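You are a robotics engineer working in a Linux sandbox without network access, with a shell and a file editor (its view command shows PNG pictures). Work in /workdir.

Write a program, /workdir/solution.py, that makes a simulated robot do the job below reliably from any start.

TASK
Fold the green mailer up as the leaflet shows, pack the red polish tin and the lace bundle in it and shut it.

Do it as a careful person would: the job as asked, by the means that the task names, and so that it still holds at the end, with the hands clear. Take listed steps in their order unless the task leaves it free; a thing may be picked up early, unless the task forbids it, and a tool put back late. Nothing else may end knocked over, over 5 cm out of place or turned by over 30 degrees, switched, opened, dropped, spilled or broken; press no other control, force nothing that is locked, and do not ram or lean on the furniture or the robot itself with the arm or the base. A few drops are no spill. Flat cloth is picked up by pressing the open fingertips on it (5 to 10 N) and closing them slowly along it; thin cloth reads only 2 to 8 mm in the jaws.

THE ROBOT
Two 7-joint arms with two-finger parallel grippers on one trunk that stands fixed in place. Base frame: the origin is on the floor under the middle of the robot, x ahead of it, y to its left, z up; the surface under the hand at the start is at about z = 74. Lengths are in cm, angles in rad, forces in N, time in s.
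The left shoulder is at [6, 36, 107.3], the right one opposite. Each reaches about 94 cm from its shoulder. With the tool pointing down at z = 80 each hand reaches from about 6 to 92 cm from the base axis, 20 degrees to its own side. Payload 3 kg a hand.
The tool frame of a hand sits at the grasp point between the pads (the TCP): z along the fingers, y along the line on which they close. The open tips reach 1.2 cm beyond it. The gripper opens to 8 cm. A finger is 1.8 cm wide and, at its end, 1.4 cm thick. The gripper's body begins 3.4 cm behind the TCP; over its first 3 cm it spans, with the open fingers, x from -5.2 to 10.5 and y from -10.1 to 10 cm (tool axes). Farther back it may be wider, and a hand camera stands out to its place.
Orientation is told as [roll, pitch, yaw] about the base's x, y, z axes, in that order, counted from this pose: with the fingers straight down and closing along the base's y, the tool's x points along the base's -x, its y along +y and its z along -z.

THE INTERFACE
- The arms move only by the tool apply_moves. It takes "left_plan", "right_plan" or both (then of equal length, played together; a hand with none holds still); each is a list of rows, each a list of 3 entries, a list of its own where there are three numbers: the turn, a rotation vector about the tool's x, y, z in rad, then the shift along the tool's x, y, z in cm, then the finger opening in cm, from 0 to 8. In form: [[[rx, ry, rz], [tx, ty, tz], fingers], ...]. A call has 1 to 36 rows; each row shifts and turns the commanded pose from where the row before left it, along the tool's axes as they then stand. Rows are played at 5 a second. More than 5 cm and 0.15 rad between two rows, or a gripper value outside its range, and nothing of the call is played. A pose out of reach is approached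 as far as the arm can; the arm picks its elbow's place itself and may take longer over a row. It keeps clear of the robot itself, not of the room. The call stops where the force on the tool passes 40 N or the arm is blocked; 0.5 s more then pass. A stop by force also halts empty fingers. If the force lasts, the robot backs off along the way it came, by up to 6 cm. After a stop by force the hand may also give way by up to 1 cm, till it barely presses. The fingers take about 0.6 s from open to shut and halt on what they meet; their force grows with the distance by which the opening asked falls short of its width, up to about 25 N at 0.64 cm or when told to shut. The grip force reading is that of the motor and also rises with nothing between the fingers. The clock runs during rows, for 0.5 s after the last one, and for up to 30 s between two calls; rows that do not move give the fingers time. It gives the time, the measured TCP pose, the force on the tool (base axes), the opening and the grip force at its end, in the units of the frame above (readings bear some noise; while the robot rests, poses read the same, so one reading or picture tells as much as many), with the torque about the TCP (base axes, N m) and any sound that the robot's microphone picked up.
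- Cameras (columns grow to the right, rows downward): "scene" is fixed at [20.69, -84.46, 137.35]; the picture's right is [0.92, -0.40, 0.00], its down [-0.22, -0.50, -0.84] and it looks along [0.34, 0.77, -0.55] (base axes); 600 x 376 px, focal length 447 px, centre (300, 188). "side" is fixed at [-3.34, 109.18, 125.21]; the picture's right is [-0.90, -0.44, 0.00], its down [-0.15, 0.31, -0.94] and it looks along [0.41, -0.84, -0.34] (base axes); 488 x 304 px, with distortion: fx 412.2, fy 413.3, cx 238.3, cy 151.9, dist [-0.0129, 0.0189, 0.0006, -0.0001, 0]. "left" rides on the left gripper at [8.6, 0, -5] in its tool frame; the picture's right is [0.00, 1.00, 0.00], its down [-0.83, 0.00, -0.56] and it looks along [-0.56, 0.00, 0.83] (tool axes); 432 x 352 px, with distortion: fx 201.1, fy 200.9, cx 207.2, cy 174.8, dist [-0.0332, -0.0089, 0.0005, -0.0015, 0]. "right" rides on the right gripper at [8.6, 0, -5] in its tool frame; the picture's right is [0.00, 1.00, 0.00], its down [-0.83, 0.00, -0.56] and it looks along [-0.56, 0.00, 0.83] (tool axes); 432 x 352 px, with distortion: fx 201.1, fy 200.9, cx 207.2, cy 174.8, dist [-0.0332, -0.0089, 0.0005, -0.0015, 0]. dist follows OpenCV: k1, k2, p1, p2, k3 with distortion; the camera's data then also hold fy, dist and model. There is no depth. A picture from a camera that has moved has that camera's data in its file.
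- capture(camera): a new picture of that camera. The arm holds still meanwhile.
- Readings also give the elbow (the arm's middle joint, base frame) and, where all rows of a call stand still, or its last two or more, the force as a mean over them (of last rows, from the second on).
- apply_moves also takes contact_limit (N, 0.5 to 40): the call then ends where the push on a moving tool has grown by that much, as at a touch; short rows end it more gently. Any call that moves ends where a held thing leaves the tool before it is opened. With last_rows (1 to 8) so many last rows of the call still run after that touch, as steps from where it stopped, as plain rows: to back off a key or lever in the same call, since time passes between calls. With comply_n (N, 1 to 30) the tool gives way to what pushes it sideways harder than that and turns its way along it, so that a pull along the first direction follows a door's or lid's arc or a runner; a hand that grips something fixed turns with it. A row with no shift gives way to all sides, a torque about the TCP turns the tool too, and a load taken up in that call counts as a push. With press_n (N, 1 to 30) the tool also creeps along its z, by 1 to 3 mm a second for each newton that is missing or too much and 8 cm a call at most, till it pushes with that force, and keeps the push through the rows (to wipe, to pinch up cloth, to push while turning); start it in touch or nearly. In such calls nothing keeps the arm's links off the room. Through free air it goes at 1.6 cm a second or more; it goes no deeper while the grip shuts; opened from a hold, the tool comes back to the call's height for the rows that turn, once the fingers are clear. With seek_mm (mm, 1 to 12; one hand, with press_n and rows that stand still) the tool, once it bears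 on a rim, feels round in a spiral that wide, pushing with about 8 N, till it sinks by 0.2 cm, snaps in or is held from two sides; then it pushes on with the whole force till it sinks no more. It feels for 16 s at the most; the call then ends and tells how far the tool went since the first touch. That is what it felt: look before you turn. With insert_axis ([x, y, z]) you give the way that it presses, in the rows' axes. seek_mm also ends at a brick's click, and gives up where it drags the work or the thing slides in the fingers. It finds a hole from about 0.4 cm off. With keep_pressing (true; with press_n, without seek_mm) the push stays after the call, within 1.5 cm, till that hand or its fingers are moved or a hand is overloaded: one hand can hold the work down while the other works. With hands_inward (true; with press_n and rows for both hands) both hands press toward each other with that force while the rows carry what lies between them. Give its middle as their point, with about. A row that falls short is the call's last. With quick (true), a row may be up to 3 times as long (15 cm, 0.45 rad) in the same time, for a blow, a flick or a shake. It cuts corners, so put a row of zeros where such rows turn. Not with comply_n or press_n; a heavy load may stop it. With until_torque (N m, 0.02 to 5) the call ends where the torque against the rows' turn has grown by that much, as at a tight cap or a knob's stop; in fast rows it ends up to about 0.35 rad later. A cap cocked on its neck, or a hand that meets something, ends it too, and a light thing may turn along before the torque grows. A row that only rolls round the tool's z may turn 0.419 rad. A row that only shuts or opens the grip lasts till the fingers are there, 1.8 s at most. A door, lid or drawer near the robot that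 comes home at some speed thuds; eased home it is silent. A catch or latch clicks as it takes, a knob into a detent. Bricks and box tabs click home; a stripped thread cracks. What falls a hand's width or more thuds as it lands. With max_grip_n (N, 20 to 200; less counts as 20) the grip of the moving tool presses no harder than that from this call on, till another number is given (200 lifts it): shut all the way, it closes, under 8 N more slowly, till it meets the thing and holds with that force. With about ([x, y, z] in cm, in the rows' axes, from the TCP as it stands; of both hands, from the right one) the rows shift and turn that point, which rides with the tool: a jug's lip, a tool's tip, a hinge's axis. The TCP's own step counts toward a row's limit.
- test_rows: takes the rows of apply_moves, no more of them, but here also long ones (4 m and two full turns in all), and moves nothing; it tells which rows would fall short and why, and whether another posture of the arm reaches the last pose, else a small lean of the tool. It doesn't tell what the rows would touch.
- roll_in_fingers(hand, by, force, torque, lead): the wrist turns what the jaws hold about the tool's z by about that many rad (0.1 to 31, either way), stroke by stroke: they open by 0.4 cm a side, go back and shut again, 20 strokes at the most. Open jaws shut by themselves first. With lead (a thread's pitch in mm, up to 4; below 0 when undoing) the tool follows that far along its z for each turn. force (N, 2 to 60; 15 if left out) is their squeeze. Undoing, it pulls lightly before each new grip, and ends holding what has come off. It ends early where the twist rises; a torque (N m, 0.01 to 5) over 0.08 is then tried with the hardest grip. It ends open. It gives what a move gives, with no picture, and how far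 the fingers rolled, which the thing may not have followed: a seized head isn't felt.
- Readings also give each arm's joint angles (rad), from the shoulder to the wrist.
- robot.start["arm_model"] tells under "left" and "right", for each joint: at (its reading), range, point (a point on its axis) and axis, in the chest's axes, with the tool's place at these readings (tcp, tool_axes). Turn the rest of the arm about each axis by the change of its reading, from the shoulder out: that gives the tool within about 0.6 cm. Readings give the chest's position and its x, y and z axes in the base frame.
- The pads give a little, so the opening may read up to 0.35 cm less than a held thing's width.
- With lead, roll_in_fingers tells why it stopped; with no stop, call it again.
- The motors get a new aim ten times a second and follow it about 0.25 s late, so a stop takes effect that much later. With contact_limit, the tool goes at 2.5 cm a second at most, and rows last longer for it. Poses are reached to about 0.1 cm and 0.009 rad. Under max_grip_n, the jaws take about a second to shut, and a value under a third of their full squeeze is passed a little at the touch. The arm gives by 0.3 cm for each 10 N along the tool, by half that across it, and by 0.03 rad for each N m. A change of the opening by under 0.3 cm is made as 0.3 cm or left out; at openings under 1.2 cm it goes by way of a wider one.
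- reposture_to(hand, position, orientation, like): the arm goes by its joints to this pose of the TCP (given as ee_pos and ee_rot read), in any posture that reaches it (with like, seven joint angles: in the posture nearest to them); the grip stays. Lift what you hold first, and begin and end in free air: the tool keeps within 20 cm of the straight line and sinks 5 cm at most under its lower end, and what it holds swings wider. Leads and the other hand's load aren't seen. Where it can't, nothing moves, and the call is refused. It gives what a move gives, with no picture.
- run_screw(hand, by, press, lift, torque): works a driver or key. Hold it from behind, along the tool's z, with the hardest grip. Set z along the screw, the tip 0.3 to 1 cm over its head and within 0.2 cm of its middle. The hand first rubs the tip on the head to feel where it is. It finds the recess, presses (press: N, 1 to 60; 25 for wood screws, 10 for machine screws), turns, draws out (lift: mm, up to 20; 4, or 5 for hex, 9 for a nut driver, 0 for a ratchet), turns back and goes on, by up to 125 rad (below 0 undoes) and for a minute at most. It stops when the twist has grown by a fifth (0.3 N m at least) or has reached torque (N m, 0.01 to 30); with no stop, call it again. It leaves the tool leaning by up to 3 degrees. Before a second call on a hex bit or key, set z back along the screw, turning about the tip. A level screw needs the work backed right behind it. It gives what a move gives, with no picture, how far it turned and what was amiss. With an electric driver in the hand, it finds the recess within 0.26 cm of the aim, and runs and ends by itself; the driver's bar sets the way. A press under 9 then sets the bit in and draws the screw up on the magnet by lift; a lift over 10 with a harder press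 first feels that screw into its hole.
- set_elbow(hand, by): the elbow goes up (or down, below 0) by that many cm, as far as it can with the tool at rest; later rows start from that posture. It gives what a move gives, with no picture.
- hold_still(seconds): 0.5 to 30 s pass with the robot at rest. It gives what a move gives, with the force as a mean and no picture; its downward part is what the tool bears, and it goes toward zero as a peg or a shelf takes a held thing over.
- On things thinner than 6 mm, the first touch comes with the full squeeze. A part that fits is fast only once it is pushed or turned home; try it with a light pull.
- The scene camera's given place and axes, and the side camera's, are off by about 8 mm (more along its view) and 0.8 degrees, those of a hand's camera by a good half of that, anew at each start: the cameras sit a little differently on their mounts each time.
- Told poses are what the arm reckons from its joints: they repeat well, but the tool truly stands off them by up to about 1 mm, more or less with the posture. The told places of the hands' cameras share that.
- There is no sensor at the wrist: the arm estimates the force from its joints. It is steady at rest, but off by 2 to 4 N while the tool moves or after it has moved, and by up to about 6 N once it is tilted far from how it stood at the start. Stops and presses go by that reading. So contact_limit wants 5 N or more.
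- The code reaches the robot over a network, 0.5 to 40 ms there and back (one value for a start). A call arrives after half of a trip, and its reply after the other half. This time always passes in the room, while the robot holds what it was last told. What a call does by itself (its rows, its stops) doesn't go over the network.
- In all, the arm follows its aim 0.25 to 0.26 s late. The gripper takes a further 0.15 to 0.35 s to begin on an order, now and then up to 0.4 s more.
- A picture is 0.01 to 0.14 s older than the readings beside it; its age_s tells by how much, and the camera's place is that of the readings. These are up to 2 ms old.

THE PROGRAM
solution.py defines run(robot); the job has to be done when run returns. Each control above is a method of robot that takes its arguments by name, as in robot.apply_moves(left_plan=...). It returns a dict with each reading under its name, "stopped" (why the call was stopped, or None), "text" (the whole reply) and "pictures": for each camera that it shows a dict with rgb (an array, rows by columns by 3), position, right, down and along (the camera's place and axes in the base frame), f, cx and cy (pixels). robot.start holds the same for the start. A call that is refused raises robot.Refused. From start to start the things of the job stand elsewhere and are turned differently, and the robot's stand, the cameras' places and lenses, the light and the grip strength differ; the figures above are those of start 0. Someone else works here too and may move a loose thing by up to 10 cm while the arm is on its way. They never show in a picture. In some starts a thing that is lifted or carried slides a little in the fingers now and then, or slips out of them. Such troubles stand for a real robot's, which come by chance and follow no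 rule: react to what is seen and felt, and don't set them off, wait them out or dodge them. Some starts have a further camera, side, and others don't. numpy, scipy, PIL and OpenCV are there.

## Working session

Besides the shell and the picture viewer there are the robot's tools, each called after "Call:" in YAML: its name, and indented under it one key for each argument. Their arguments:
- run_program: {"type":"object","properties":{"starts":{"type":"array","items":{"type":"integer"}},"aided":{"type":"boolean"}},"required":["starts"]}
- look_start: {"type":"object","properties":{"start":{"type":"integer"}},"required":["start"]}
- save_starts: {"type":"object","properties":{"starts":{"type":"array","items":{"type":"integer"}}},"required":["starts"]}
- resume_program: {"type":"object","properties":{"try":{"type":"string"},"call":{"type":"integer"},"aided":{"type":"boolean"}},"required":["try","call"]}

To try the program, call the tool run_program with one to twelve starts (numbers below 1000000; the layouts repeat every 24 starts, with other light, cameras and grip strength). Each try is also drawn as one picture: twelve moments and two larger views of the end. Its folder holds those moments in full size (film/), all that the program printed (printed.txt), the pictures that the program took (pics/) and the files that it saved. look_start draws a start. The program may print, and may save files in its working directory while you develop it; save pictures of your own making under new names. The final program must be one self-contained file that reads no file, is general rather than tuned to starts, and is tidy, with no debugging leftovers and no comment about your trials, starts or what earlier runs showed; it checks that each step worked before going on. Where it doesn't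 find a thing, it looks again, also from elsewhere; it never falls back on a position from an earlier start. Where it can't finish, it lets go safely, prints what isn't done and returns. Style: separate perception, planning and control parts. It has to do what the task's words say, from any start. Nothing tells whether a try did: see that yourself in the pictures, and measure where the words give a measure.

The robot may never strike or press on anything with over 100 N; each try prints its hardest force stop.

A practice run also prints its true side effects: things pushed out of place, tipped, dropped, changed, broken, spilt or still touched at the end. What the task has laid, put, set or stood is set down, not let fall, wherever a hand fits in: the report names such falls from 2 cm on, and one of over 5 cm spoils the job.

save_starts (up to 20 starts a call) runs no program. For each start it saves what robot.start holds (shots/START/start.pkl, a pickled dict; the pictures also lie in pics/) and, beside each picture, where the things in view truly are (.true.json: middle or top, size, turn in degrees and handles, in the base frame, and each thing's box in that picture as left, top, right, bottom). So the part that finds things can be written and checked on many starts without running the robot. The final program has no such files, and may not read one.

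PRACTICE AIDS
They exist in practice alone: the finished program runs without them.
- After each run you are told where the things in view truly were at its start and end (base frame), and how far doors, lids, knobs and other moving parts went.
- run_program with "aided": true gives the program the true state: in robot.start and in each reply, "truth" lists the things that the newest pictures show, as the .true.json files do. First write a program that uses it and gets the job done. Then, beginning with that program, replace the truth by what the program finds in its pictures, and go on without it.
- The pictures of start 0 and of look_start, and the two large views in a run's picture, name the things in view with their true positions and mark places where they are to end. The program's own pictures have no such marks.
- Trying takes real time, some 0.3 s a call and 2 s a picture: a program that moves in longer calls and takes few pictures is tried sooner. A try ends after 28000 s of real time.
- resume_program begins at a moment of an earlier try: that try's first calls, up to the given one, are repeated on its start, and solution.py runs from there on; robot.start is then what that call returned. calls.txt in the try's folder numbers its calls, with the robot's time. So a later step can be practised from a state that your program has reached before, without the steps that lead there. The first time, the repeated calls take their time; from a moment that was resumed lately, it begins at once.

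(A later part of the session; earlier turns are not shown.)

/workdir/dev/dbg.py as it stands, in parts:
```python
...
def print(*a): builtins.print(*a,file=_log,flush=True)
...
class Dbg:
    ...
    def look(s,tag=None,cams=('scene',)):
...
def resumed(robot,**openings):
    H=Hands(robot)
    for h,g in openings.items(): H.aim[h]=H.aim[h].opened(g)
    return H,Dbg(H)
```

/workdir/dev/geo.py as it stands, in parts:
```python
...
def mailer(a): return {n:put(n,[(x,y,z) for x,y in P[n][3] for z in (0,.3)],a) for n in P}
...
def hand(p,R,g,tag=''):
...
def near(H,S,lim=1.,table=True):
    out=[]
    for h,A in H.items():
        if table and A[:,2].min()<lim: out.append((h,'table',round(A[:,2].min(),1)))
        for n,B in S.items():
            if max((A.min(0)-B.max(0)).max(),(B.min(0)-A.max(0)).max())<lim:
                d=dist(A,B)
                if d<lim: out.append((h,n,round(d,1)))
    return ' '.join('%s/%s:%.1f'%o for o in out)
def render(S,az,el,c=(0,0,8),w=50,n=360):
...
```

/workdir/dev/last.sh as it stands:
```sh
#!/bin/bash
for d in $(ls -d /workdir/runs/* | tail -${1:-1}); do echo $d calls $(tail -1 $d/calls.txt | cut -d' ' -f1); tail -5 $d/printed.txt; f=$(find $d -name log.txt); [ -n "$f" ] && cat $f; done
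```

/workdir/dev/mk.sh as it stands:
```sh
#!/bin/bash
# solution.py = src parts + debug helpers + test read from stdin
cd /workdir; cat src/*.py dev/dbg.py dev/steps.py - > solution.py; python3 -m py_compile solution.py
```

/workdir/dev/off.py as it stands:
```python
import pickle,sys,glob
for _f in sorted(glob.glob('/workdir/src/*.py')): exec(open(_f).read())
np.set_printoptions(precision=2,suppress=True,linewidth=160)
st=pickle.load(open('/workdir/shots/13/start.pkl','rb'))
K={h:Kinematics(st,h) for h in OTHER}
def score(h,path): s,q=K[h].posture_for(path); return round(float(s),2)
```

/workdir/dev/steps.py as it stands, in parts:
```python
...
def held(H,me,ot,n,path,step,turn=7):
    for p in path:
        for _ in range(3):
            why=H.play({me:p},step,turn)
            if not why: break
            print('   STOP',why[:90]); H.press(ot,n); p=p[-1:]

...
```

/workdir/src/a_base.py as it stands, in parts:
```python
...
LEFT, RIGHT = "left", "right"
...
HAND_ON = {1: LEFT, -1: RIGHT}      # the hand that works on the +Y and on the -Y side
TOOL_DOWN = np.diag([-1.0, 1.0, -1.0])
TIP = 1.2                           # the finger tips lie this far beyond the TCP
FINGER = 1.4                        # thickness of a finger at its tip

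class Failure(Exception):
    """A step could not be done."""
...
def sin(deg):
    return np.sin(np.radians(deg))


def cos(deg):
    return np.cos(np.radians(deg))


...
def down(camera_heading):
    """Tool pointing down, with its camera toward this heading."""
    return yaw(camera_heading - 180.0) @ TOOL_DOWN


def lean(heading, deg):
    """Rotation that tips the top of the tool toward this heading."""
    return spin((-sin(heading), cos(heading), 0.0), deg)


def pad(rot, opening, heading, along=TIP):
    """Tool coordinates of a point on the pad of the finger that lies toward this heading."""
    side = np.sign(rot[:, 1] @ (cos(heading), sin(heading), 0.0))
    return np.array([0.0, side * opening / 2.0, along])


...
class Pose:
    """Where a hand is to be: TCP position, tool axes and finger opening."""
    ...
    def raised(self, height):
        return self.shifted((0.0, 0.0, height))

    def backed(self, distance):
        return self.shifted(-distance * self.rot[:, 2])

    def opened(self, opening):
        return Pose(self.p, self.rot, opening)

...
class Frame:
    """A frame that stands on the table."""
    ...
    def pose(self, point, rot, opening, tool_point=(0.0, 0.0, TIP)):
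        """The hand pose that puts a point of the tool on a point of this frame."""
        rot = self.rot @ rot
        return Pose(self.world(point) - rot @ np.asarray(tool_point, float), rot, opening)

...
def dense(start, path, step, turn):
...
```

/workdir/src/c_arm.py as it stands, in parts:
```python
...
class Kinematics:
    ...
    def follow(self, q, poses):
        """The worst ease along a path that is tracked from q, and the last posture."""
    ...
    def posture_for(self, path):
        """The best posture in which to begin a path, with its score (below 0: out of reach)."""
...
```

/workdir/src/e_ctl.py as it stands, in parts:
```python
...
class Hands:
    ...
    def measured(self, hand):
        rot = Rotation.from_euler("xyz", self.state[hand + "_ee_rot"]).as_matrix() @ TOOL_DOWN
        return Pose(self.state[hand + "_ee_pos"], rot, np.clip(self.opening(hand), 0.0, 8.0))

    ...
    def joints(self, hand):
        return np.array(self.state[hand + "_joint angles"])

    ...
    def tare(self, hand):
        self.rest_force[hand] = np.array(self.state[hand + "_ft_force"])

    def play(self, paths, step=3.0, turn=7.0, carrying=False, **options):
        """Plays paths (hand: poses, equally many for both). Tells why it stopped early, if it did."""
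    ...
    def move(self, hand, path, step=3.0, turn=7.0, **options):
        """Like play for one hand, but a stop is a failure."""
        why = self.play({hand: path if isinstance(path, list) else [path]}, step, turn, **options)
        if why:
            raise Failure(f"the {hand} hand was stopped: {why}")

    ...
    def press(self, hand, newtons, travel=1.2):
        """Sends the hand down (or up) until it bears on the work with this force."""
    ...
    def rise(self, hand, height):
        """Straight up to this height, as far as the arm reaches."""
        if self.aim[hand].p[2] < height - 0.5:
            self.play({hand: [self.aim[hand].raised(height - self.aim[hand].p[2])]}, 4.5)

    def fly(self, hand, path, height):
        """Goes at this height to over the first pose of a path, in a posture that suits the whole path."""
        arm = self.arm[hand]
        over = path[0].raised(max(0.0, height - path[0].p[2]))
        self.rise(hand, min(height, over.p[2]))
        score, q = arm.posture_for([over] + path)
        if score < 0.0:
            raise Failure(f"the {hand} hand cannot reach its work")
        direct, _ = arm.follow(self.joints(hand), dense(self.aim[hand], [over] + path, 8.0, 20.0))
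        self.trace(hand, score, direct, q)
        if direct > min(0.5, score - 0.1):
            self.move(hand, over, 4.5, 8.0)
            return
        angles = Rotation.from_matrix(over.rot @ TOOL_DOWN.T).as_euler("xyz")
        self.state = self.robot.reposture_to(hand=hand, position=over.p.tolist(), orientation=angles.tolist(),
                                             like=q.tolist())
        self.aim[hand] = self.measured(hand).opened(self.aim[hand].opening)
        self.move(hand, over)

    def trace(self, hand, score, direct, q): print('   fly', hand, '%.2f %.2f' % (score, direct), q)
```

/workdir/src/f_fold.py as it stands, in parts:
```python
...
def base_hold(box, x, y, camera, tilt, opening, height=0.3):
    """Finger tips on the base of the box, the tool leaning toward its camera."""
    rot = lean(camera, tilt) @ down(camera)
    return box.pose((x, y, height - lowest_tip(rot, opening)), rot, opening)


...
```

View /workdir/runs/033_start13/film.png

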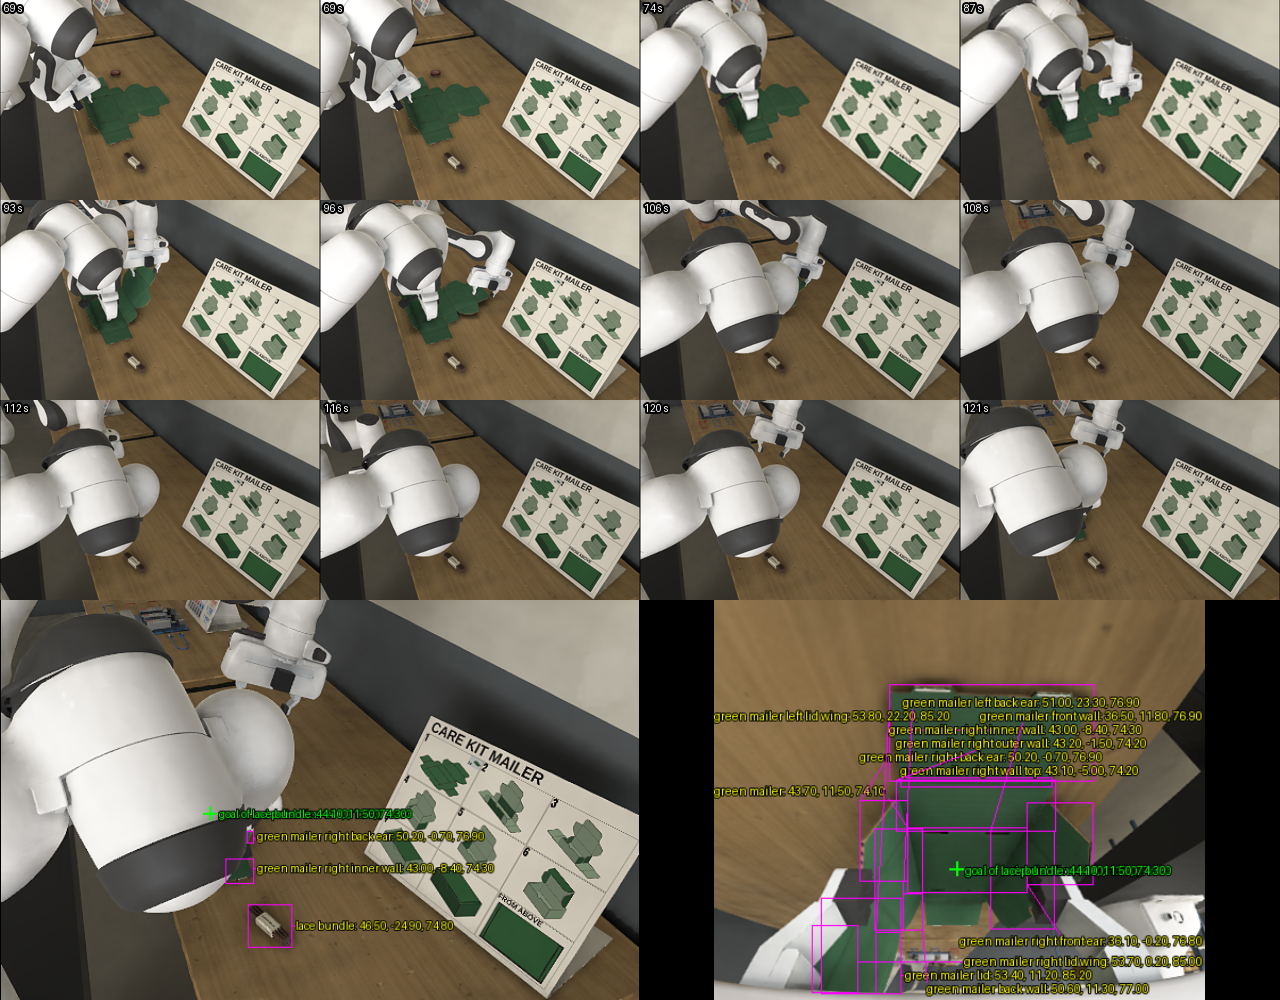

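```bash
cd /workdir; cat runs/033_start13/log.txt; tail -32 runs/033_start13/calls.txt | cut -c1-150; cat shots/13/pics/000_scene.true.json | head -c 3500
```

```text
   fly right 0.58 0.58 [-0.24  0.65  1.11  2.08 -0.68  0.92  1.25]
   fly left 0.46 0.36 [-0.28  1.    1.1   1.36 -0.85  1.34 -0.73]
lift | bw=2 fw=61 lid=2 low=2 | 45.0 10.7 z74.1 yaw0 tilt0 | L[ 6 -1  0]/7.99 R[-4 -1 13]/5.54 t89
45 | bw=29 fw=61 lid=20 low=2 tf=5 | 45.0 10.7 z74.1 yaw0 tilt0 | L[ 1 -1 -1]/7.99 R[-4 -1 15]/5.54 t93
dropped | bw=6 fw=61 lid=3 low=2 | 45.0 10.7 z74.1 yaw0 tilt0 | L[-1  2  0]/7.99 R[-4 -1 15]/5.54 t96
   fly right 0.19 0.35 [-0.73  0.7   1.22  2.45 -0.92  0.45 -0.38]
25 | bw=18 fw=60 lid=10 | 45.0 10.7 z74.2 yaw0 tilt0 | L[0 0 0]/7.99 R[-1 -2 12]/6.98 t106
49 | bw=34 fw=60 lid=19 tf=4 | 45.0 10.7 z74.2 yaw0 tilt0 | L[ 1 -1 -1]/7.99 R[-2 -2 13]/6.98 t108
73 | bw=59 fw=60 lid=18 tf=4 | 45.0 10.7 z74.2 yaw0 tilt0 | L[ 2 -2  0]/7.99 R[-2 -2 12]/6.98 t110
97 | bw=84 fw=60 lid=17 tf=4 | 45.0 10.7 z74.2 yaw0 tilt0 | L[1 1 1]/7.99 R[-2 -2 13]/6.98 t112
121 | bw=106 fw=60 lid=19 rbe=-5 rlw=-14 tf=5 | 45.0 10.7 z74.2 yaw0 tilt0 | L[ 2 -2  0]/7.99 R[-2 -1 13]/6.98 t114
145 | bw=124 fw=60 lid=20 rbe=-10 rlw=-40 tf=6 | 45.0 10.7 z74.2 yaw0 tilt0 | L[0 0 2]/7.99 R[-2 -2 13]/6.98 t116
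back released | bw=125 fw=60 lid=14 rbe=-8 rlw=-36 row=-2 | 45.0 10.7 z74.2 yaw0 tilt0 | L[-1 -1  0]/7.99 R[-2 -2 14]/6.98 t120
back done | bw=66 fw=60 lid=8 rlw=-17 | 43.7 11.5 z74.1 yaw-2 tilt0 | L[-1 -1  0]/7.99 R[-1  1  0]/6.98 t121
60 84.1 s apply_moves
61 85.6 s apply_moves
62 87.3 s apply_moves
63 88.8 s apply_moves
64 88.8 s capture
65 89.6 s apply_moves
66 92.9 s apply_moves
67 92.9 s capture
68 95.6 s apply_moves
69 95.6 s capture
70 96.9 s apply_moves
71 99.8 s apply_moves
72 101.1 s apply_moves
73 102.4 s apply_moves
74 103.7 s apply_moves
75 105.8 s apply_moves
76 105.8 s capture
77 108.0 s apply_moves
78 108.0 s capture
79 110.1 s apply_moves
80 110.1 s capture
81 112.2 s apply_moves
82 112.2 s capture
83 114.3 s apply_moves
84 114.3 s capture
85 116.0 s apply_moves
86 116.0 s capture
87 119.1 s apply_moves
88 120.0 s apply_moves
89 120.0 s capture
90 121.1 s apply_moves
91 121.1 s capture
{"time_s": 0.0, "things": [{"name": "green mailer", "centre": [51.3, 9.3, 74.1], "size": [19.6, 11.3, 0.3], "yaw": -83.0, "tilt": 0, "foot_top_z": [74.0, 74.3], "box": [186, 174, 263, 231]}, {"name": "red polish tin", "centre": [58.0, 37.8, 75.0], "size": [5.4, 5.4, 2.0], "yaw": -47.0, "tilt": 0, "foot_top_z": [74.0, 76.0], "box": [207, 131, 226, 146]}, {"name": "green mailer inside", "top": [51.7, 9.4, 74.3], "size": [15.2, 8.6], "yaw": -83.0}, {"name": "lace bundle", "centre": [46.5, -24.9, 74.8], "size": [10.2, 2.4, 1.7], "yaw": -71.0, "tilt": 0, "foot_top_z": [74.0, 75.7], "box": [232, 286, 273, 326]}, {"name": "green mailer right back ear", "centre": [61.3, -1.5, 74.1], "handles": [[61.2, -3.5, 74.1]], "moves": "turns", "axis": [-0.99, -0.12, 0.0], "pivot": [61.2, 1.0, 74.1], "now": 0.0, "shut_open": [90.0, 0.0], "box": [264, 206, 291, 226]}, {"name": "green mailer right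 inner wall", "centre": [53.7, -10.4, 74.1], "handles": [[54.0, -12.7, 74.1]], "moves": "turns", "axis": [-0.99, -0.12, 0.0], "pivot": [53.3, -7.4, 74.1], "now": 0.0, "shut_open": [90.0, 0.0], "box": [232, 232, 290, 266]}, {"name": "green mailer right wall top", "centre": [53.3, -7.0, 74.1], "moves": "turns", "axis": [-0.99, -0.12, 0.0], "pivot": [53.2, -6.7, 74.1], "now": 0.0, "shut_open": [90.0, 0.0], "box": [231, 230, 277, 249]}, {"name": "green mailer right lid wing", "centre": [70.0, 0.5, 74.1], "handles": [[71.4, -1.6, 74.1]], "moves": "turns", "axis": [-0.99, -0.12, 0.0], "pivot": [69.5, 2.8, 74.1], "now": 0.0, "shut_open": [90.0, 0.0], "box": [286, 191, 327, 210]}, {"name": "green mailer right outer wall", "centre": [52.8, -3.6, 74.1], "moves": "turns", "axis": [-0.99, -0.12, 0.0], "pivot": [52.5, -0.4, 74.1], "now": -0.0, "shut_open": [90.0, 0.0], "box": [217, 215, 277, 248]}, {"name": "green mailer left inner wall", "centre": [48.8, 29.1, 74.1], "handles": [[48.5, 31.4, 74.1]], "moves": "turns", "axis": [0.99, 0.12, 0.0], "pivot": [49.2, 26.0, 74.1], "now": 0.0, "shut_open": [90.0, 0.0], "box": [170, 152, 216, 173]}, {"name": "green mailer left wall top", "centre": [49.2, 25.7, 74.1], "moves": "turns", "axis": [0.99, 0.12, 0.0], "pivot": [49.3, 25.3, 74.1], "now": 0.0, "shut_open": [90.0, 0.0], "box": [177, 162, 217, 174]}, {"name": "green mailer left back ear", "centre": [58.4, 22.3, 74.1], "handles": [[57.8, 24.2, 74.1]], "moves": "turns", "axis": [0.99, 0.12, 0.0], "pivot": [58.9, 19.8, 74.1], "now": 0.0, "shut_open": [90.0, 0.0], "box": [222, 161, 249, 174]}, {"name": "green mailer left outer wall", "centre": [49.7, 22.2, 74.1], "moves": "turns", "axis": [0.99, 0.12, 0.0], "pivot": [50.1, 19.1, 74.1], "now": -0.0, "shut_open": [90.0, 0.0], "box": [177, 163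, 228, 187]}, {"name": "leaflet", "centre": [84.8, -32.5, 87.3], "size": [42.0, 19.3, 26.5], "yaw": -77.0, "tilt": 0, "foot_top_z": [74.0, 100.5], "box": [342, 109, 600, 375]}, {"name": "green mailer left lid wing", "centre": [67.3, 22.4, 74.1], "handles": [[68.1, 24.8, 74.1]], "moves": "turns", "axis": [0.99, 0.12, 0.0], "pivot": [67.3, 20.1, 74.1], "now": 0.0, "shut_open": [90.0, 0.0], "box": [252, 152, 286, 169]}, {"name": "green mailer right front ear", "centre": [44.1, -3.6, 74.1], "handles": [[44.7, -5.5, 74.1]], "moves": "turns", "axis": [-0.99, -0.12, 0.0], "pivot": [43.6, -1.2, 74.1], "now": -0.0, "shut_open": [90.0, 0.0], "box": [191, 231, 224, 251]}]}
```

```bash
cd /workdir
cat > dev/sd.py <<'E'
exec(open('/workdir/dev/off.py').read())
sys.path.insert(0,'/workdir/dev'); import geo
from functools import lru_cache
from scipy.spatial import ConvexHull
import itertools
O=Frame((0,0,0),0)
@lru_cache(None)
def hulls(g): return {n:np.unique(ConvexHull(V).equations.round(4),axis=0) for n,V in geo.hand(np.zeros(3),np.eye(3),g).items()}
@lru_cache(None)
def hpts(g):
    out=[]
    for n,V in geo.hand(np.zeros(3),np.eye(3),g).items():
        for a,b in itertools.combinations(V,2):
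            if n in('l6','l7') and np.linalg.norm((a-b)[:2])>3: continue
            out+=[a+(b-a)*t for t in np.linspace(0,1,int(np.linalg.norm(a-b)/1.5)+2)]
    return np.unique(np.array(out).round(1),axis=0)
def hand_pts(p): return hpts(round(p.opening*2)/2)@p.rot.T+p.p
@lru_cache(None)
def ppts(n):
    V=np.array(geo.P[n][3],float); out=[]
    for a,b in zip(V,np.roll(V,1,0)): out+=[a+(b-a)*t for t in np.linspace(0,1,int(np.linalg.norm(a-b)/.5)+2)]
    g=np.array([(x,y) for x in np.arange(V[:,0].min(),V[:,0].max(),1) for y in np.arange(V[:,1].min(),V[:,1].max(),1)])
    E=ConvexHull(V).equations; g=g[(g@E[:,:2].T+E[:,2]).max(1)<0]
    P=np.vstack([out,g]); return np.c_[P,np.full(len(P),.15)]
def card(a,skip=()): return {n:geo.put(n,ppts(n),a) for n in geo.P if n not in skip}
def gaps(p,S,parts=None):
    """{(part,name):gap}"""
    out={}; names=list(S); P=(np.vstack([S[n] for n in names])-p.p)@p.rot; cut=np.cumsum([0]+[len(S[n]) for n in names])[:-1]
    for h,E in hulls(round(p.opening*2)/2).items():
        if parts and h not in parts: continue
        d=np.minimum.reduceat((P@E[:,:3].T+E[:,3]).max(1),cut)
        for n,v in zip(names,d): out[h,n]=v-.15
    for h,V in geo.hand(p.p,p.rot,p.opening).items():
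        if not parts or h in parts: out[h,'table']=V[:,2].min()
    return out
def say(G,lim=1.): return ' '.join('%s/%s:%.1f'%(*k,v) for k,v in sorted(G.items(),key=lambda x:x[1]) if v<lim)
def scene(a,*poses):
    S=geo.mailer(a)
    for t,p in zip('LR',poses): S.update(geo.hand(p.p,p.rot,p.opening,t))
    return S
E
cat > tmp/t.py <<'E'
exec(open('/workdir/dev/sd.py').read())
def earpt(e,s,th,phi,r,h):
    u=np.array([e*cos(th),0,sin(th)]); n=np.array([-e*sin(th),0,cos(th)])
    return np.array([e*5.65,s*9.49,.15])+h*u+r*(cos(phi)*np.array([0,s,0])+sin(phi)*n)
hold=base_hold(O,-2,-4.5,180,0,6); HP=hand_pts(hold)
states=[]
for th,phi in ((66,-10),(80,20),(88,55),(88,100),(70,100)):
    a=dict(fw=60,bw=th,lid=8,lbe=max(phi,0),lfe=0,liw=13,lwt=10); states.append((th,phi,dict(card(a),H=HP)))
res=[]
for cam in range(0,360,15):
  for ld in (45,70,90,110):
    for lam in (20,35,45,55):
      rot=lean(ld,lam)@down(cam)
      for g,f in ((0,0),(4,1),(4,-1),(8,1),(8,-1)):
        for h in (2.5,3.8):
          worst=(9,)
          for th,phi,S in states:
            nrm=earpt(1,1,th,phi-1,4,h)-earpt(1,1,th,phi,4,h); nrm/=np.linalg.norm(nrm)
            tips=np.array([(x,y,1.2) for x in(-.88,.88) for y in ((-1.4,1.4) if f==0 else (f*g/2,f*(g/2+1.4)))])
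            t=tips[np.argmin(tips@rot.T@nrm)]
            p=O.pose(earpt(1,1,th,phi,4,h)+.15*nrm,rot,g,t); G=gaps(p,S)
            for k in G:
                if k[1]=='H': G[k]-=1.5
                if k[1]=='lbe' and (k[0] in (('f+','f-') if f==0 else ('f+',) if f>0 else('f-',))): G[k]=9 if G[k]>-.4 else G[k]
                if k[1] in('liw','table','low','base'): G[k]+=.5
            k=min(G,key=G.get); worst=min(worst,(G[k],k,phi))
            if worst[0]<-.3: break
          res.append((round(worst[0],2),cam,ld,lam,g,f,h,*worst[1:]))
for r in sorted(res)[::-1][:25]: print(r)
E
time python3 tmp/t.py
```

```text
(np.float64(0.01), 285, 90, 55, 4, -1, 3.8, ('cam', 'llw'), 20)
(np.float64(-0.04), 285, 90, 55, 4, -1, 2.5, ('body', 'lfe'), 100)
(np.float64(-0.25), 105, 70, 55, 8, 1, 3.8, ('cam', 'liw'), 55)
(np.float64(-0.3), 270, 70, 55, 8, -1, 2.5, ('f+', 'lfe'), 100)
(np.float64(-0.3), 240, 90, 55, 8, 1, 2.5, ('body', 'liw'), -10)
(np.float64(-0.3), 135, 90, 35, 8, 1, 3.8, ('blk', 'llw'), -10)
(np.float64(-0.3), 75, 90, 35, 0, 0, 2.5, ('blk', 'llw'), -10)
(np.float64(-0.31), 345, 110, 55, 4, -1, 3.8, ('body', 'liw'), 20)
(np.float64(-0.31), 330, 90, 55, 4, -1, 3.8, ('body', 'liw'), 55)
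(np.float64(-0.31), 330, 90, 45, 8, -1, 3.8, ('brk', 'llw'), -10)
(np.float64(-0.31), 315, 70, 55, 8, -1, 3.8, ('f+', 'H'), 55)
(np.float64(-0.31), 285, 90, 55, 0, 0, 3.8, ('cam', 'llw'), -10)
(np.float64(-0.31), 285, 70, 45, 8, -1, 2.5, ('cam', 'llw'), 55)
(np.float64(-0.31), 270, 45, 55, 4, -1, 2.5, ('cam', 'lid'), -10)
(np.float64(-0.31), 255, 90, 45, 4, 1, 3.8, ('brk', 'llw'), -10)
(np.float64(-0.31), 165, 110, 55, 4, 1, 3.8, ('body', 'liw'), 20)
(np.float64(-0.31), 165, 110, 45, 4, 1, 3.8, ('blk', 'llw'), 20)
(np.float64(-0.31), 135, 110, 45, 4, 1, 3.8, ('blk', 'llw'), 20)
(np.float64(-0.31), 105, 70, 45, 8, 1, 2.5, ('body', 'llw'), 100)
(np.float64(-0.31), 75, 45, 35, 4, -1, 2.5, ('cam', 'table'), -10)
(np.float64(-0.31), 30, 70, 55, 4, -1, 3.8, ('blk', 'llw'), 20)
(np.float64(-0.32), 315, 70, 45, 4, -1, 2.5, ('brk', 'llw'), 55)
(np.float64(-0.32), 285, 110, 45, 8, -1, 3.8, ('f+', 'lfe'), 55)
(np.float64(-0.32), 285, 70, 55, 0, 0, 3.8, ('body', 'table'), 55)
(np.float64(-0.32), 270, 90, 45, 0, 0, 2.5, ('cam', 'llw'), -10)
real	0m14.805s
user	0m13.009s
sys	0m1.525s
```

```bash
cd /workdir; cat >> dev/steps.py <<'E'

def ear_path(M,e,s):
    rot=lean(90*s,56)@down(-90*s); gs=(8,8,8,6,4,3) if e>0 else (2,)*6
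    pts=((8.2,16.5,3.6),(8.2,13.3,3.2),(4.6,13.2,3.2),(3,12.2,3.3),(1.9,10.6,3.5),(1.5,8.4,3.6))
    P=[M.pose((e*x,s*y,z),rot,g,pad(rot,1,90-90*e)*(1,g,1)) for (x,y,z),g in zip(pts,gs)]
    return P

def hold_base(H,M,ot,x,y,n=14,g=6,h=90):
    hold=base_hold(M,x,y,180,0,g)
    H.fly(ot,[hold],h); H.move(ot,hold.raised(.7)); H.tare(ot); H.move(ot,hold,.2); H.press(ot,n)

def ears(H,D,s):
    M=D.look('ears',('scene','left','right')); me,ot=HAND_ON[s],HAND_ON[-s]
    hold_base(H,M,ot,-2,-4.5*s)
    for e in (1,-1):
        P=ear_path(M,e,s)
        if e>0: H.fly(me,P+ear_path(M,-1,s),90); H.tare(me)
        H.move(me,P[:2],2)
        for p in P[2:]: held(H,me,ot,14,[[p]],.8); D.look(e,('scene',me))
        H.move(me,P[-1].backed(10),2); D.look('free',('scene',me))
        if e>0: H.move(me,ear_path(M,-1,s)[0].backed(3))
    H.rise(me,95); H.rise(ot,92)
E
cat > tmp/t.py <<'E'
exec(open('/workdir/dev/sd.py').read()); exec(open('/workdir/dev/steps.py').read())
for x0,y0,a in ((44,11,0),(44,0,0),(52,10,15),(52,0,0)):
    M=Frame((x0,y0,74),a); print(x0,y0,[score(HAND_ON[s],ear_path(M,1,s)+ear_path(M,-1,s)) for s in (1,-1)],[score(HAND_ON[-s],[base_hold(M,-2,-4.5*s,180,0,6)]) for s in (1,-1)])
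HP=hand_pts(base_hold(O,-2,-4.5,180,0,6))
for p,(th,phi) in zip(ear_path(O,1,1),((66,0),(66,0),(90,15),(90,42),(88,75),(85,110))): print(say(gaps(p,dict(card(dict(fw=60,bw=th,lid=8,lbe=phi,liw=13,lwt=10)),H=HP)),1.5))
for p,(th,phi) in zip(ear_path(O,-1,1),((60,0),(60,0),(90,15),(90,42),(88,75),(85,110))): print(say(gaps(p,dict(card(dict(bw=66,fw=th,lid=8,lbe=58,lfe=phi,liw=13,lwt=10)),H=HP)),1.5))
E
python3 tmp/t.py
```

```text
44 11 [0.57, 0.55] [0.67, 0.65]
44 0 [0.59, 0.59] [0.71, 0.71]
52 10 [0.59, 0.65] [0.69, 0.71]
52 0 [0.61, 0.61] [0.77, 0.77]
f-/lbe:1.0 blk/liw:1.1
blk/liw:-0.1 f-/lbe:0.3
f-/lbe:-0.2 blk/liw:0.0 f+/lfe:1.4
f-/lbe:-0.1 blk/liw:0.3
f-/lbe:-0.1 body/lfe:0.8 blk/liw:1.0 body/llw:1.1
body/llw:-0.6 body/lfe:-0.3 f-/lbe:-0.1
blk/liw:1.1 f+/lfe:1.2 f-/lfe:1.4
f+/lfe:-0.1 blk/liw:0.4 f-/lfe:0.4
f+/lfe:-0.2 blk/liw:-0.1
f+/lfe:-0.1 blk/liw:0.3 f-/lfe:1.2
f+/lfe:-0.2 f-/lbe:0.3 body/llw:0.7 f-/lfe:0.8 blk/liw:1.0
body/llw:-1.0 f+/lfe:-0.1 body/lbe:-0.1 f-/lbe:-0.1 f-/lfe:1.4
```

```bash
cd /workdir; dev/mk.sh <<'E'
@guarded
def run(robot):
    H,D=resumed(robot); H.rise(LEFT,100); H.rise(RIGHT,95)
    ears(H,D,1); ears(H,D,-1); D.look('end',('scene','left','right'))
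E
```

```text
(no output)
```

Call:
resume_program:
  try: "033_start13"
  call: 91
  aided: true

```text
start 13: the program ran to its end; ended at 135 s after 10 calls; force stops 2, the hardest at 53 N; side effects: wm box is still touched; wm box flap is still touched; picture: runs/034_start13/film.png
truly, at the start (base frame, cm): green mailer middle [51.3, 9.3, 74.1], turned -83.0 degrees; red polish tin middle [58.0, 37.8, 75.0], turned -47.0 degrees; green mailer inside top [51.7, 9.4, 74.3], turned -83.0 degrees; lace bundle middle [46.5, -24.9, 74.8], turned -71.0 degrees; green mailer right back ear middle [61.3, -1.5, 74.1], turned to 0.0 degrees (shut 90.0, open 0.0); green mailer right inner wall middle [53.7, -10.4, 74.1], turned to 0.0 degrees (shut 90.0, open 0.0); green mailer right wall top middle [53.3, -7.0, 74.1], turned to 0.0 degrees (shut 90.0, open 0.0); green mailer right lid wing middle [70.0, 0.5, 74.1], turned to 0.0 degrees (shut 90.0, open 0.0); green mailer right outer wall middle [52.8, -3.6, 74.1], turned to -0.0 degrees (shut 90.0, open 0.0); green mailer left inner wall middle [48.8, 29.1, 74.1], turned to 0.0 degrees (shut 90.0, open 0.0); green mailer left wall top middle [49.2, 25.7, 74.1], turned to 0.0 degrees (shut 90.0, open 0.0); green mailer left back ear middle [58.4, 22.3, 74.1], turned to 0.0 degrees (shut 90.0, open 0.0); green mailer left outer wall middle [49.7, 22.2, 74.1], turned to -0.0 degrees (shut 90.0, open 0.0); leaflet middle [84.8, -32.5, 87.3], turned -77.0 degrees; green mailer left lid wing middle [67.3, 22.4, 74.1], turned to 0.0 degrees (shut 90.0, open 0.0); green mailer right front ear middle [44.1, -3.6, 74.1], turned to -0.0 degrees (shut 90.0, open 0.0)
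truly, at the end (base frame, cm): green mailer middle [41.2, 7.9, 75.6], turned -19.0 degrees; red polish tin middle [58.0, 37.8, 75.0], turned -47.0 degrees; green mailer inside top [41.3, 8.3, 75.8], turned -19.0 degrees; lace bundle middle [46.5, -24.9, 74.8], turned -71.0 degrees; green mailer tuck flap middle [48.8, 25.6, 89.9], turned to -15.3 degrees (shut 90.0, open 0.0); green mailer front wall middle [38.9, 0.5, 78.2], turned to 44.6 degrees (shut 90.0, open 0.0); green mailer back wall middle [43.9, 15.5, 77.4], turned to 44.1 degrees (shut 90.0, open 0.0); green mailer lid middle [46.4, 20.6, 83.9], turned to 11.7 degrees (shut 90.0, open 0.0); green mailer right outer wall middle [53.4, 3.7, 74.5], turned to 3.9 degrees (shut 90.0, open 0.0); green mailer left lid wing middle [36.0, 24.2, 85.0], turned to 0.2 degrees (shut 90.0, open 0.0); green mailer right front ear middle [50.2, -3.3, 76.9], turned to 0.2 degrees (shut 90.0, open 0.0); green mailer right back ear middle [55.2, 11.5, 76.1], turned to 0.2 degrees (shut 90.0, open 0.0); green mailer left outer wall middle [28.9, 12.1, 77.1], turned to 2.5 degrees (shut 90.0, open 0.0); green mailer right lid wing middle [56.8, 17.6, 82.4], turned to -16.8 degrees (shut 90.0, open 0.0); green mailer left front ear middle [27.6, 4.4, 79.3], turned to -1.2 degrees (shut 90.0, open 0.0); green mailer right wall top middle [56.7, 2.6, 74.4], turned to 1.0 degrees (shut 90.0, open 0.0)
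truly, parts that move: green mailer right back ear turns from 90 (shut) to 0 (open) degrees: 0 at the start, -9.8 to 1.2 on the way, 0.2 at the end; green mailer right inner wall turns from 90 (shut) to 0 (open) degrees: 0 at the start, 0 to 0.8 on the way, 0.8 at the end; green mailer right wall top turns from 90 (shut) to 0 (open) degrees: 0 at the start, 0 to 1.6 on the way, 1 at the end; green mailer right lid wing turns from 90 (shut) to 0 (open) degrees: 0 at the start, -39.8 to 1.2 on the way, -16.8 at the end; green mailer right outer wall turns from 90 (shut) to 0 (open) degrees: -0 at the start, -2 to 3.9 on the way, 3.9 at the end; green mailer left inner wall turns from 90 (shut) to 0 (open) degrees: 0 at the start, 0 to 13.4 on the way, 13.4 at the end; green mailer left wall top turns from 90 (shut) to 0 (open) degrees: 0 at the start, 0 to 10.4 on the way, 10.4 at the end; green mailer left back ear turns from 90 (shut) to 0 (open) degrees: 0 at the start, -1.5 to 0.2 on the way, -1.4 at the end
```

```bash
cd /workdir; dev/last.sh
```

```text
/workdir/runs/034_start13 calls 101
ears | bw=66 fw=60 lid=8 rlw=-17 | 43.7 11.5 z74.1 yaw-2 tilt0 | L[0 3 0]/7.99 R[1 0 0]/6.98 t122
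   fly right 0.53 0.49 [-0.19  0.59  1.11  2.14 -0.73  0.85  1.41]
   fly left 0.59 0.32 [-0.35  0.15  0.2   2.48  1.08  1.12  0.56]
n
    try: f(robot)
         ~^^^^^^^
  File "solution.py", line 496, in run
    ears(H,D,1); ears(H,D,-1); D.look('end',('scene','left','right'))
    ~~~~^^^^^^^
  File "solution.py", line 487, in ears
    if e>0: H.fly(me,P+ear_path(M,-1,s),90); H.tare(me)
            ~~~~~^^^^^^^^^^^^^^^^^^^^^^^^^^
  File "solution.py", line 317, in fly
    self.move(hand, over)
    ~~~~~~~~~^^^^^^^^^^^^
  File "solution.py", line 279, in move
    raise Failure(f"the {hand} hand was stopped: {why}")
<run_path>.Failure: the left hand was stopped: stopped in row 15 (right hand): the force on the tool passed its limit at 53 N (the readings are from after the stop); the commanded pose is now the measured one
```

View /workdir/runs/034_start13/film.png

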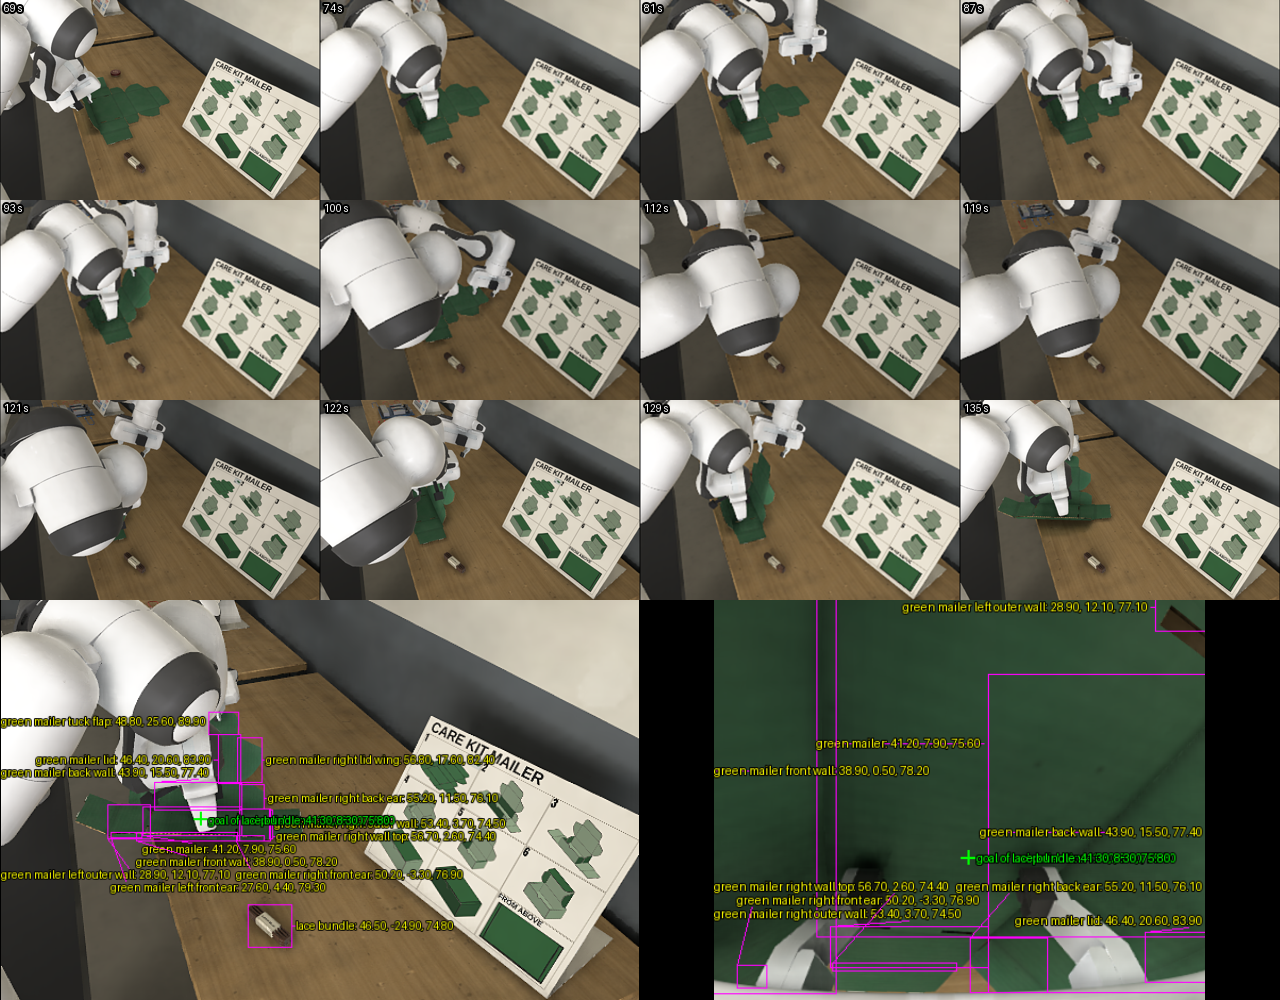

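```bash
cd /workdir; tail -12 runs/034_start13/calls.txt; cat runs/034_start13/printed.txt | tail; python3 - <<'E'
import json
for l in open('runs/033_start13/states.txt').readlines()[-1:]: print(l)
E
```

```text
90 121.1 s apply_moves
91 121.1 s capture
92 122.2 s apply_moves
93 122.2 s capture
94 122.3 s capture
95 122.3 s capture
96 125.2 s apply_moves
97 126.8 s apply_moves
98 128.1 s apply_moves
99 129.2 s apply_moves
100 131.1 s reposture_to
101 134.5 s apply_moves
{'tag': 'back done', 'a': {'fw': 60.3, 'rfe': 0.1, 'row': 0.0, 'rwt': 1.2, 'lfe': -1.4, 'riw': 0.8, 'liw': 13.4, 'bw': 66.0, 'rbe': -0.8, 'low': 2.2, 'lwt': 10.4, 'lbe': -1.4, 'tf': 1.4, 'lid': 7.6, 'rlw': -16.8, 'llw': 0.2}, 'o': [43.66456272584813, 11.505867416645014, 74.0], 'yaw': -2.088587117254093, 'left': ([57.85, 5.75, 101.1], [[-0.0017963222361848108, 0.9202802365996947, -0.3912557467315131], [0.9999963866093504, 0.0008706057166164016, -0.0025433863114117106], [-0.001999998666666919, -0.3912589017130426, -0.9202784751561004]], 7.99), 'right': ([44.98, -7.11, 82.86], [[0.006855831721391092, -0.9999650329462673, 0.004788575589703914], [-0.9516968546606455, -0.0050547688683337255, 0.3069976321418809], [-0.3069626921963675, -0.006661996431856221, -0.9516982312703433]], 6.98)}
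```

```bash
cd /workdir; python3 - <<'E'
s=open('src/e_ctl.py').read()
a=s.index('    def fly('); b=s.index('    def trace')
s=s[:a]+'''    def park(self, hand):
        """Takes a hand up and out to its own side."""
        self.rise(hand, TRAVEL)
        here = self.aim[hand]
        self.play({hand: [Pose(PARK[hand], here.rot, here.opening)]}, 4.5)

    def fly(self, hand, path, height=TRAVEL):
        """Goes at this height to over the first pose of a path, in a posture that suits the whole path."""
        arm = self.arm[hand]
        over = path[0].raised(max(0.0, height - path[0].p[2]))
        self.rise(hand, over.p[2])
        direct, _ = arm.follow(self.joints(hand), dense(self.aim[hand], [over] + path, 8.0, 20.0))
        if direct < 0.5:
            parked = Pose(PARK[hand], over.rot, over.opening)
            score, q = arm.posture_for([parked, over] + path)
            self.trace(hand, score, direct, q)
            if max(score, direct) < 0.0:
                raise Failure(f"the {hand} hand cannot reach its work")
            if score > direct + 0.1 or direct < 0.0:
                self.park(hand)
                angles = Rotation.from_matrix(over.rot @ TOOL_DOWN.T).as_euler("xyz")
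                self.state = self.robot.reposture_to(hand=hand, position=parked.p.tolist(),
                                                     orientation=angles.tolist(), like=q.tolist())
                self.aim[hand] = self.measured(hand).opened(self.aim[hand].opening)
        self.move(hand, over, 4.5, 8.0)

'''+s[b:]
open('src/e_ctl.py','w').write(s)
s=open('src/a_base.py').read()
s=s.replace('''FINGER = 1.4 ''','''TRAVEL = 103.0                      # a hand at this height passes over everything on the table
PARK = {LEFT: (48.0, 42.0, 108.0), RIGHT: (48.0, -30.0, 110.0)}
FINGER = 1.4 ''')
open('src/a_base.py','w').write(s)
s=open('dev/steps.py').read()
s=s.replace("g=6,h=90","g=6,h=TRAVEL").replace("ear_path(M,-1,s),90)","ear_path(M,-1,s))").replace("H.rise(me,95); H.rise(ot,92)","H.rise(ot,92)").replace("    hold_base(H,M,ot,-2,-4.5*s)","    H.park(me); hold_base(H,M,ot,-2,-4.5*s)")
open('dev/steps.py','w').write(s)
E
dev/mk.sh <<'E'
@guarded
def run(robot):
    H,D=resumed(robot)
    ears(H,D,1); ears(H,D,-1); D.look('end',('scene','left','right'))
E
```

```text
(no output)
```

Call:
resume_program:
  try: "033_start13"
  call: 91
  aided: true

```text
start 13: the program ran to its end; ended at 159 s after 36 calls; force stops 2, the hardest at 40 N; side effects: none; picture: runs/035_start13/film.png
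truly, at the start (base frame, cm): green mailer middle [51.3, 9.3, 74.1], turned -83.0 degrees; red polish tin middle [58.0, 37.8, 75.0], turned -47.0 degrees; green mailer inside top [51.7, 9.4, 74.3], turned -83.0 degrees; lace bundle middle [46.5, -24.9, 74.8], turned -71.0 degrees; green mailer right back ear middle [61.3, -1.5, 74.1], turned to 0.0 degrees (shut 90.0, open 0.0); green mailer right inner wall middle [53.7, -10.4, 74.1], turned to 0.0 degrees (shut 90.0, open 0.0); green mailer right wall top middle [53.3, -7.0, 74.1], turned to 0.0 degrees (shut 90.0, open 0.0); green mailer right lid wing middle [70.0, 0.5, 74.1], turned to 0.0 degrees (shut 90.0, open 0.0); green mailer right outer wall middle [52.8, -3.6, 74.1], turned to -0.0 degrees (shut 90.0, open 0.0); green mailer left inner wall middle [48.8, 29.1, 74.1], turned to 0.0 degrees (shut 90.0, open 0.0); green mailer left wall top middle [49.2, 25.7, 74.1], turned to 0.0 degrees (shut 90.0, open 0.0); green mailer left back ear middle [58.4, 22.3, 74.1], turned to 0.0 degrees (shut 90.0, open 0.0); green mailer left outer wall middle [49.7, 22.2, 74.1], turned to -0.0 degrees (shut 90.0, open 0.0); leaflet middle [84.8, -32.5, 87.3], turned -77.0 degrees; green mailer left lid wing middle [67.3, 22.4, 74.1], turned to 0.0 degrees (shut 90.0, open 0.0); green mailer right front ear middle [44.1, -3.6, 74.1], turned to -0.0 degrees (shut 90.0, open 0.0)
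truly, at the end (base frame, cm): green mailer middle [42.8, 5.1, 74.1], turned -88.0 degrees; red polish tin middle [58.0, 37.8, 75.0], turned -47.0 degrees; green mailer inside top [43.2, 5.1, 74.3], turned -88.0 degrees; lace bundle middle [46.5, -24.9, 74.8], turned -71.0 degrees; green mailer front wall middle [35.6, 4.9, 76.9], turned to 60.0 degrees (shut 90.0, open 0.0); green mailer left inner wall middle [42.1, 24.7, 75.8], turned to 13.8 degrees (shut 90.0, open 0.0); green mailer back wall middle [49.8, 5.4, 77.0], turned to 63.4 degrees (shut 90.0, open 0.0); green mailer left wall top middle [42.2, 21.6, 74.4], turned to 10.7 degrees (shut 90.0, open 0.0); green mailer left outer wall middle [42.3, 18.1, 74.2], turned to 1.4 degrees (shut 90.0, open 0.0); green mailer left front ear middle [35.1, 16.9, 76.7], turned to -1.4 degrees (shut 90.0, open 0.0); green mailer left back ear middle [49.3, 17.4, 76.9], turned to 1.1 degrees (shut 90.0, open 0.0); green mailer lid middle [53.1, 5.5, 85.0], turned to 7.2 degrees (shut 90.0, open 0.0); green mailer right outer wall middle [43.2, -7.9, 74.2], turned to 0.0 degrees (shut 90.0, open 0.0); green mailer right front ear middle [36.1, -7.1, 76.8], turned to 0.1 degrees (shut 90.0, open 0.0); green mailer right back ear middle [50.2, -6.6, 76.8], turned to -0.8 degrees (shut 90.0, open 0.0); green mailer left lid wing middle [52.7, 16.5, 85.0], turned to 0.2 degrees (shut 90.0, open 0.0)
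truly, parts that move: green mailer right back ear turns from 90 (shut) to 0 (open) degrees: 0 at the start, -0.8 to 0 on the way, -0.8 at the end; green mailer right inner wall turns from 90 (shut) to 0 (open) degrees: 0 at the start, 0 to 0.8 on the way, 0.8 at the end; green mailer right wall top turns from 90 (shut) to 0 (open) degrees: 0 at the start, 0 to 1.2 on the way, 0.7 at the end; green mailer right lid wing turns from 90 (shut) to 0 (open) degrees: 0 at the start, -16.8 to 0 on the way, -16.8 at the end; green mailer right outer wall turns from 90 (shut) to 0 (open) degrees: -0 at the start, -0 to 0.3 on the way, 0 at the end; green mailer left inner wall turns from 90 (shut) to 0 (open) degrees: 0 at the start, 0 to 20.7 on the way, 13.8 at the end; green mailer left wall top turns from 90 (shut) to 0 (open) degrees: 0 at the start, 0 to 11.6 on the way, 10.7 at the end; green mailer left back ear turns from 90 (shut) to 0 (open) degrees: 0 at the start, -1.4 to 1.1 on the way, 1.1 at the end
```

```bash
cd /workdir; dev/last.sh
```

```text
/workdir/runs/035_start13 calls 127
ears | bw=66 fw=60 lid=8 rlw=-17 | 43.7 11.5 z74.1 yaw-2 tilt0 | L[-1  2  0]/7.99 R[ 0  1 -1]/6.98 t121
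   fly right 0.66 0.47 [-1.53  1.17  2.08  2.32 -0.93  1.63  0.95]
   fly left 0.58 0.44 [-0.71 -0.1   0.2   2.27  0.8   1.62  0.78]
1 | bw=65 fw=60 lid=8 liw=14 lwt=9 | 43.2 9.3 z74.1 yaw2 tilt0 | L[4 3 4]/7.99 R[-3 -4 14]/5.90 t149
1 | bw=64 fw=60 lid=7 liw=16 lwt=10 | 43.0 8.7 z74.1 yaw2 tilt0 | L[2 8 3]/6.01 R[-3 -3 13]/5.94 t151
   STOP stopped in row 3 (right hand): the force on the tool passed its limit at 40 N (the reading
1 | bw=64 fw=60 lid=7 liw=16 lwt=12 | 42.9 7.1 z74.1 yaw2 tilt0 | L[4 5 2]/4.00 R[-3 -5 14]/5.98 t154
1 | bw=64 fw=60 lid=7 liw=21 lwt=10 | 42.7 5.3 z74.1 yaw2 tilt0 | L[ 0 11  8]/2.99 R[-3 -7 16]/6.05 t155
free | bw=64 fw=60 lid=7 liw=13 low=2 lwt=11 | 42.7 5.3 z74.1 yaw2 tilt0 | L[-2 -1  1]/2.99 R[-3 -6 13]/6.05 t157
Traceback (most recent call last):
  File "solution.py", line 422, in run
    try: f(robot)
         ~^^^^^^^
  File "solution.py", line 505, in run
    ears(H,D,1); ears(H,D,-1); D.look('end',('scene','left','right'))
    ~~~~^^^^^^^
  File "solution.py", line 497, in ears
    H.move(me,P[:2],2)
    ~~~~~~^^^^^^^^^^^^
  File "solution.py", line 281, in move
    raise Failure(f"the {hand} hand was stopped: {why}")
<run_path>.Failure: the left hand was stopped: stopped in row 4 (right hand): the force on the tool passed its limit at 40 N (the readings are from after the stop); the commanded pose is now the measured one
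```

```bash
cd /workdir; sed -i 's/pts=((8.2,16.5,3.6),(8.2,13.3,3.2)/pts=((8.2,15.8,6.8),(8.2,13.3,3.4)/; s/(4.6,13.2,3.2),(3,12.2,3.3)/(4.6,13.2,3.3),(3,12.2,3.3)/; s/H.move(me,P\[-1\].backed(10),2)/H.move(me,P[-1].backed(7).raised(2),2)/; s/ear_path(M,-1,s)\[0\].backed(3)/ear_path(M,-1,s)[0].raised(1)/' dev/steps.py; dev/mk.sh <<'E'
@guarded
def run(robot):
    H,D=resumed(robot)
    ears(H,D,1); ears(H,D,-1); D.look('end',('scene','left','right'))
E
```

```text
(no output)
```

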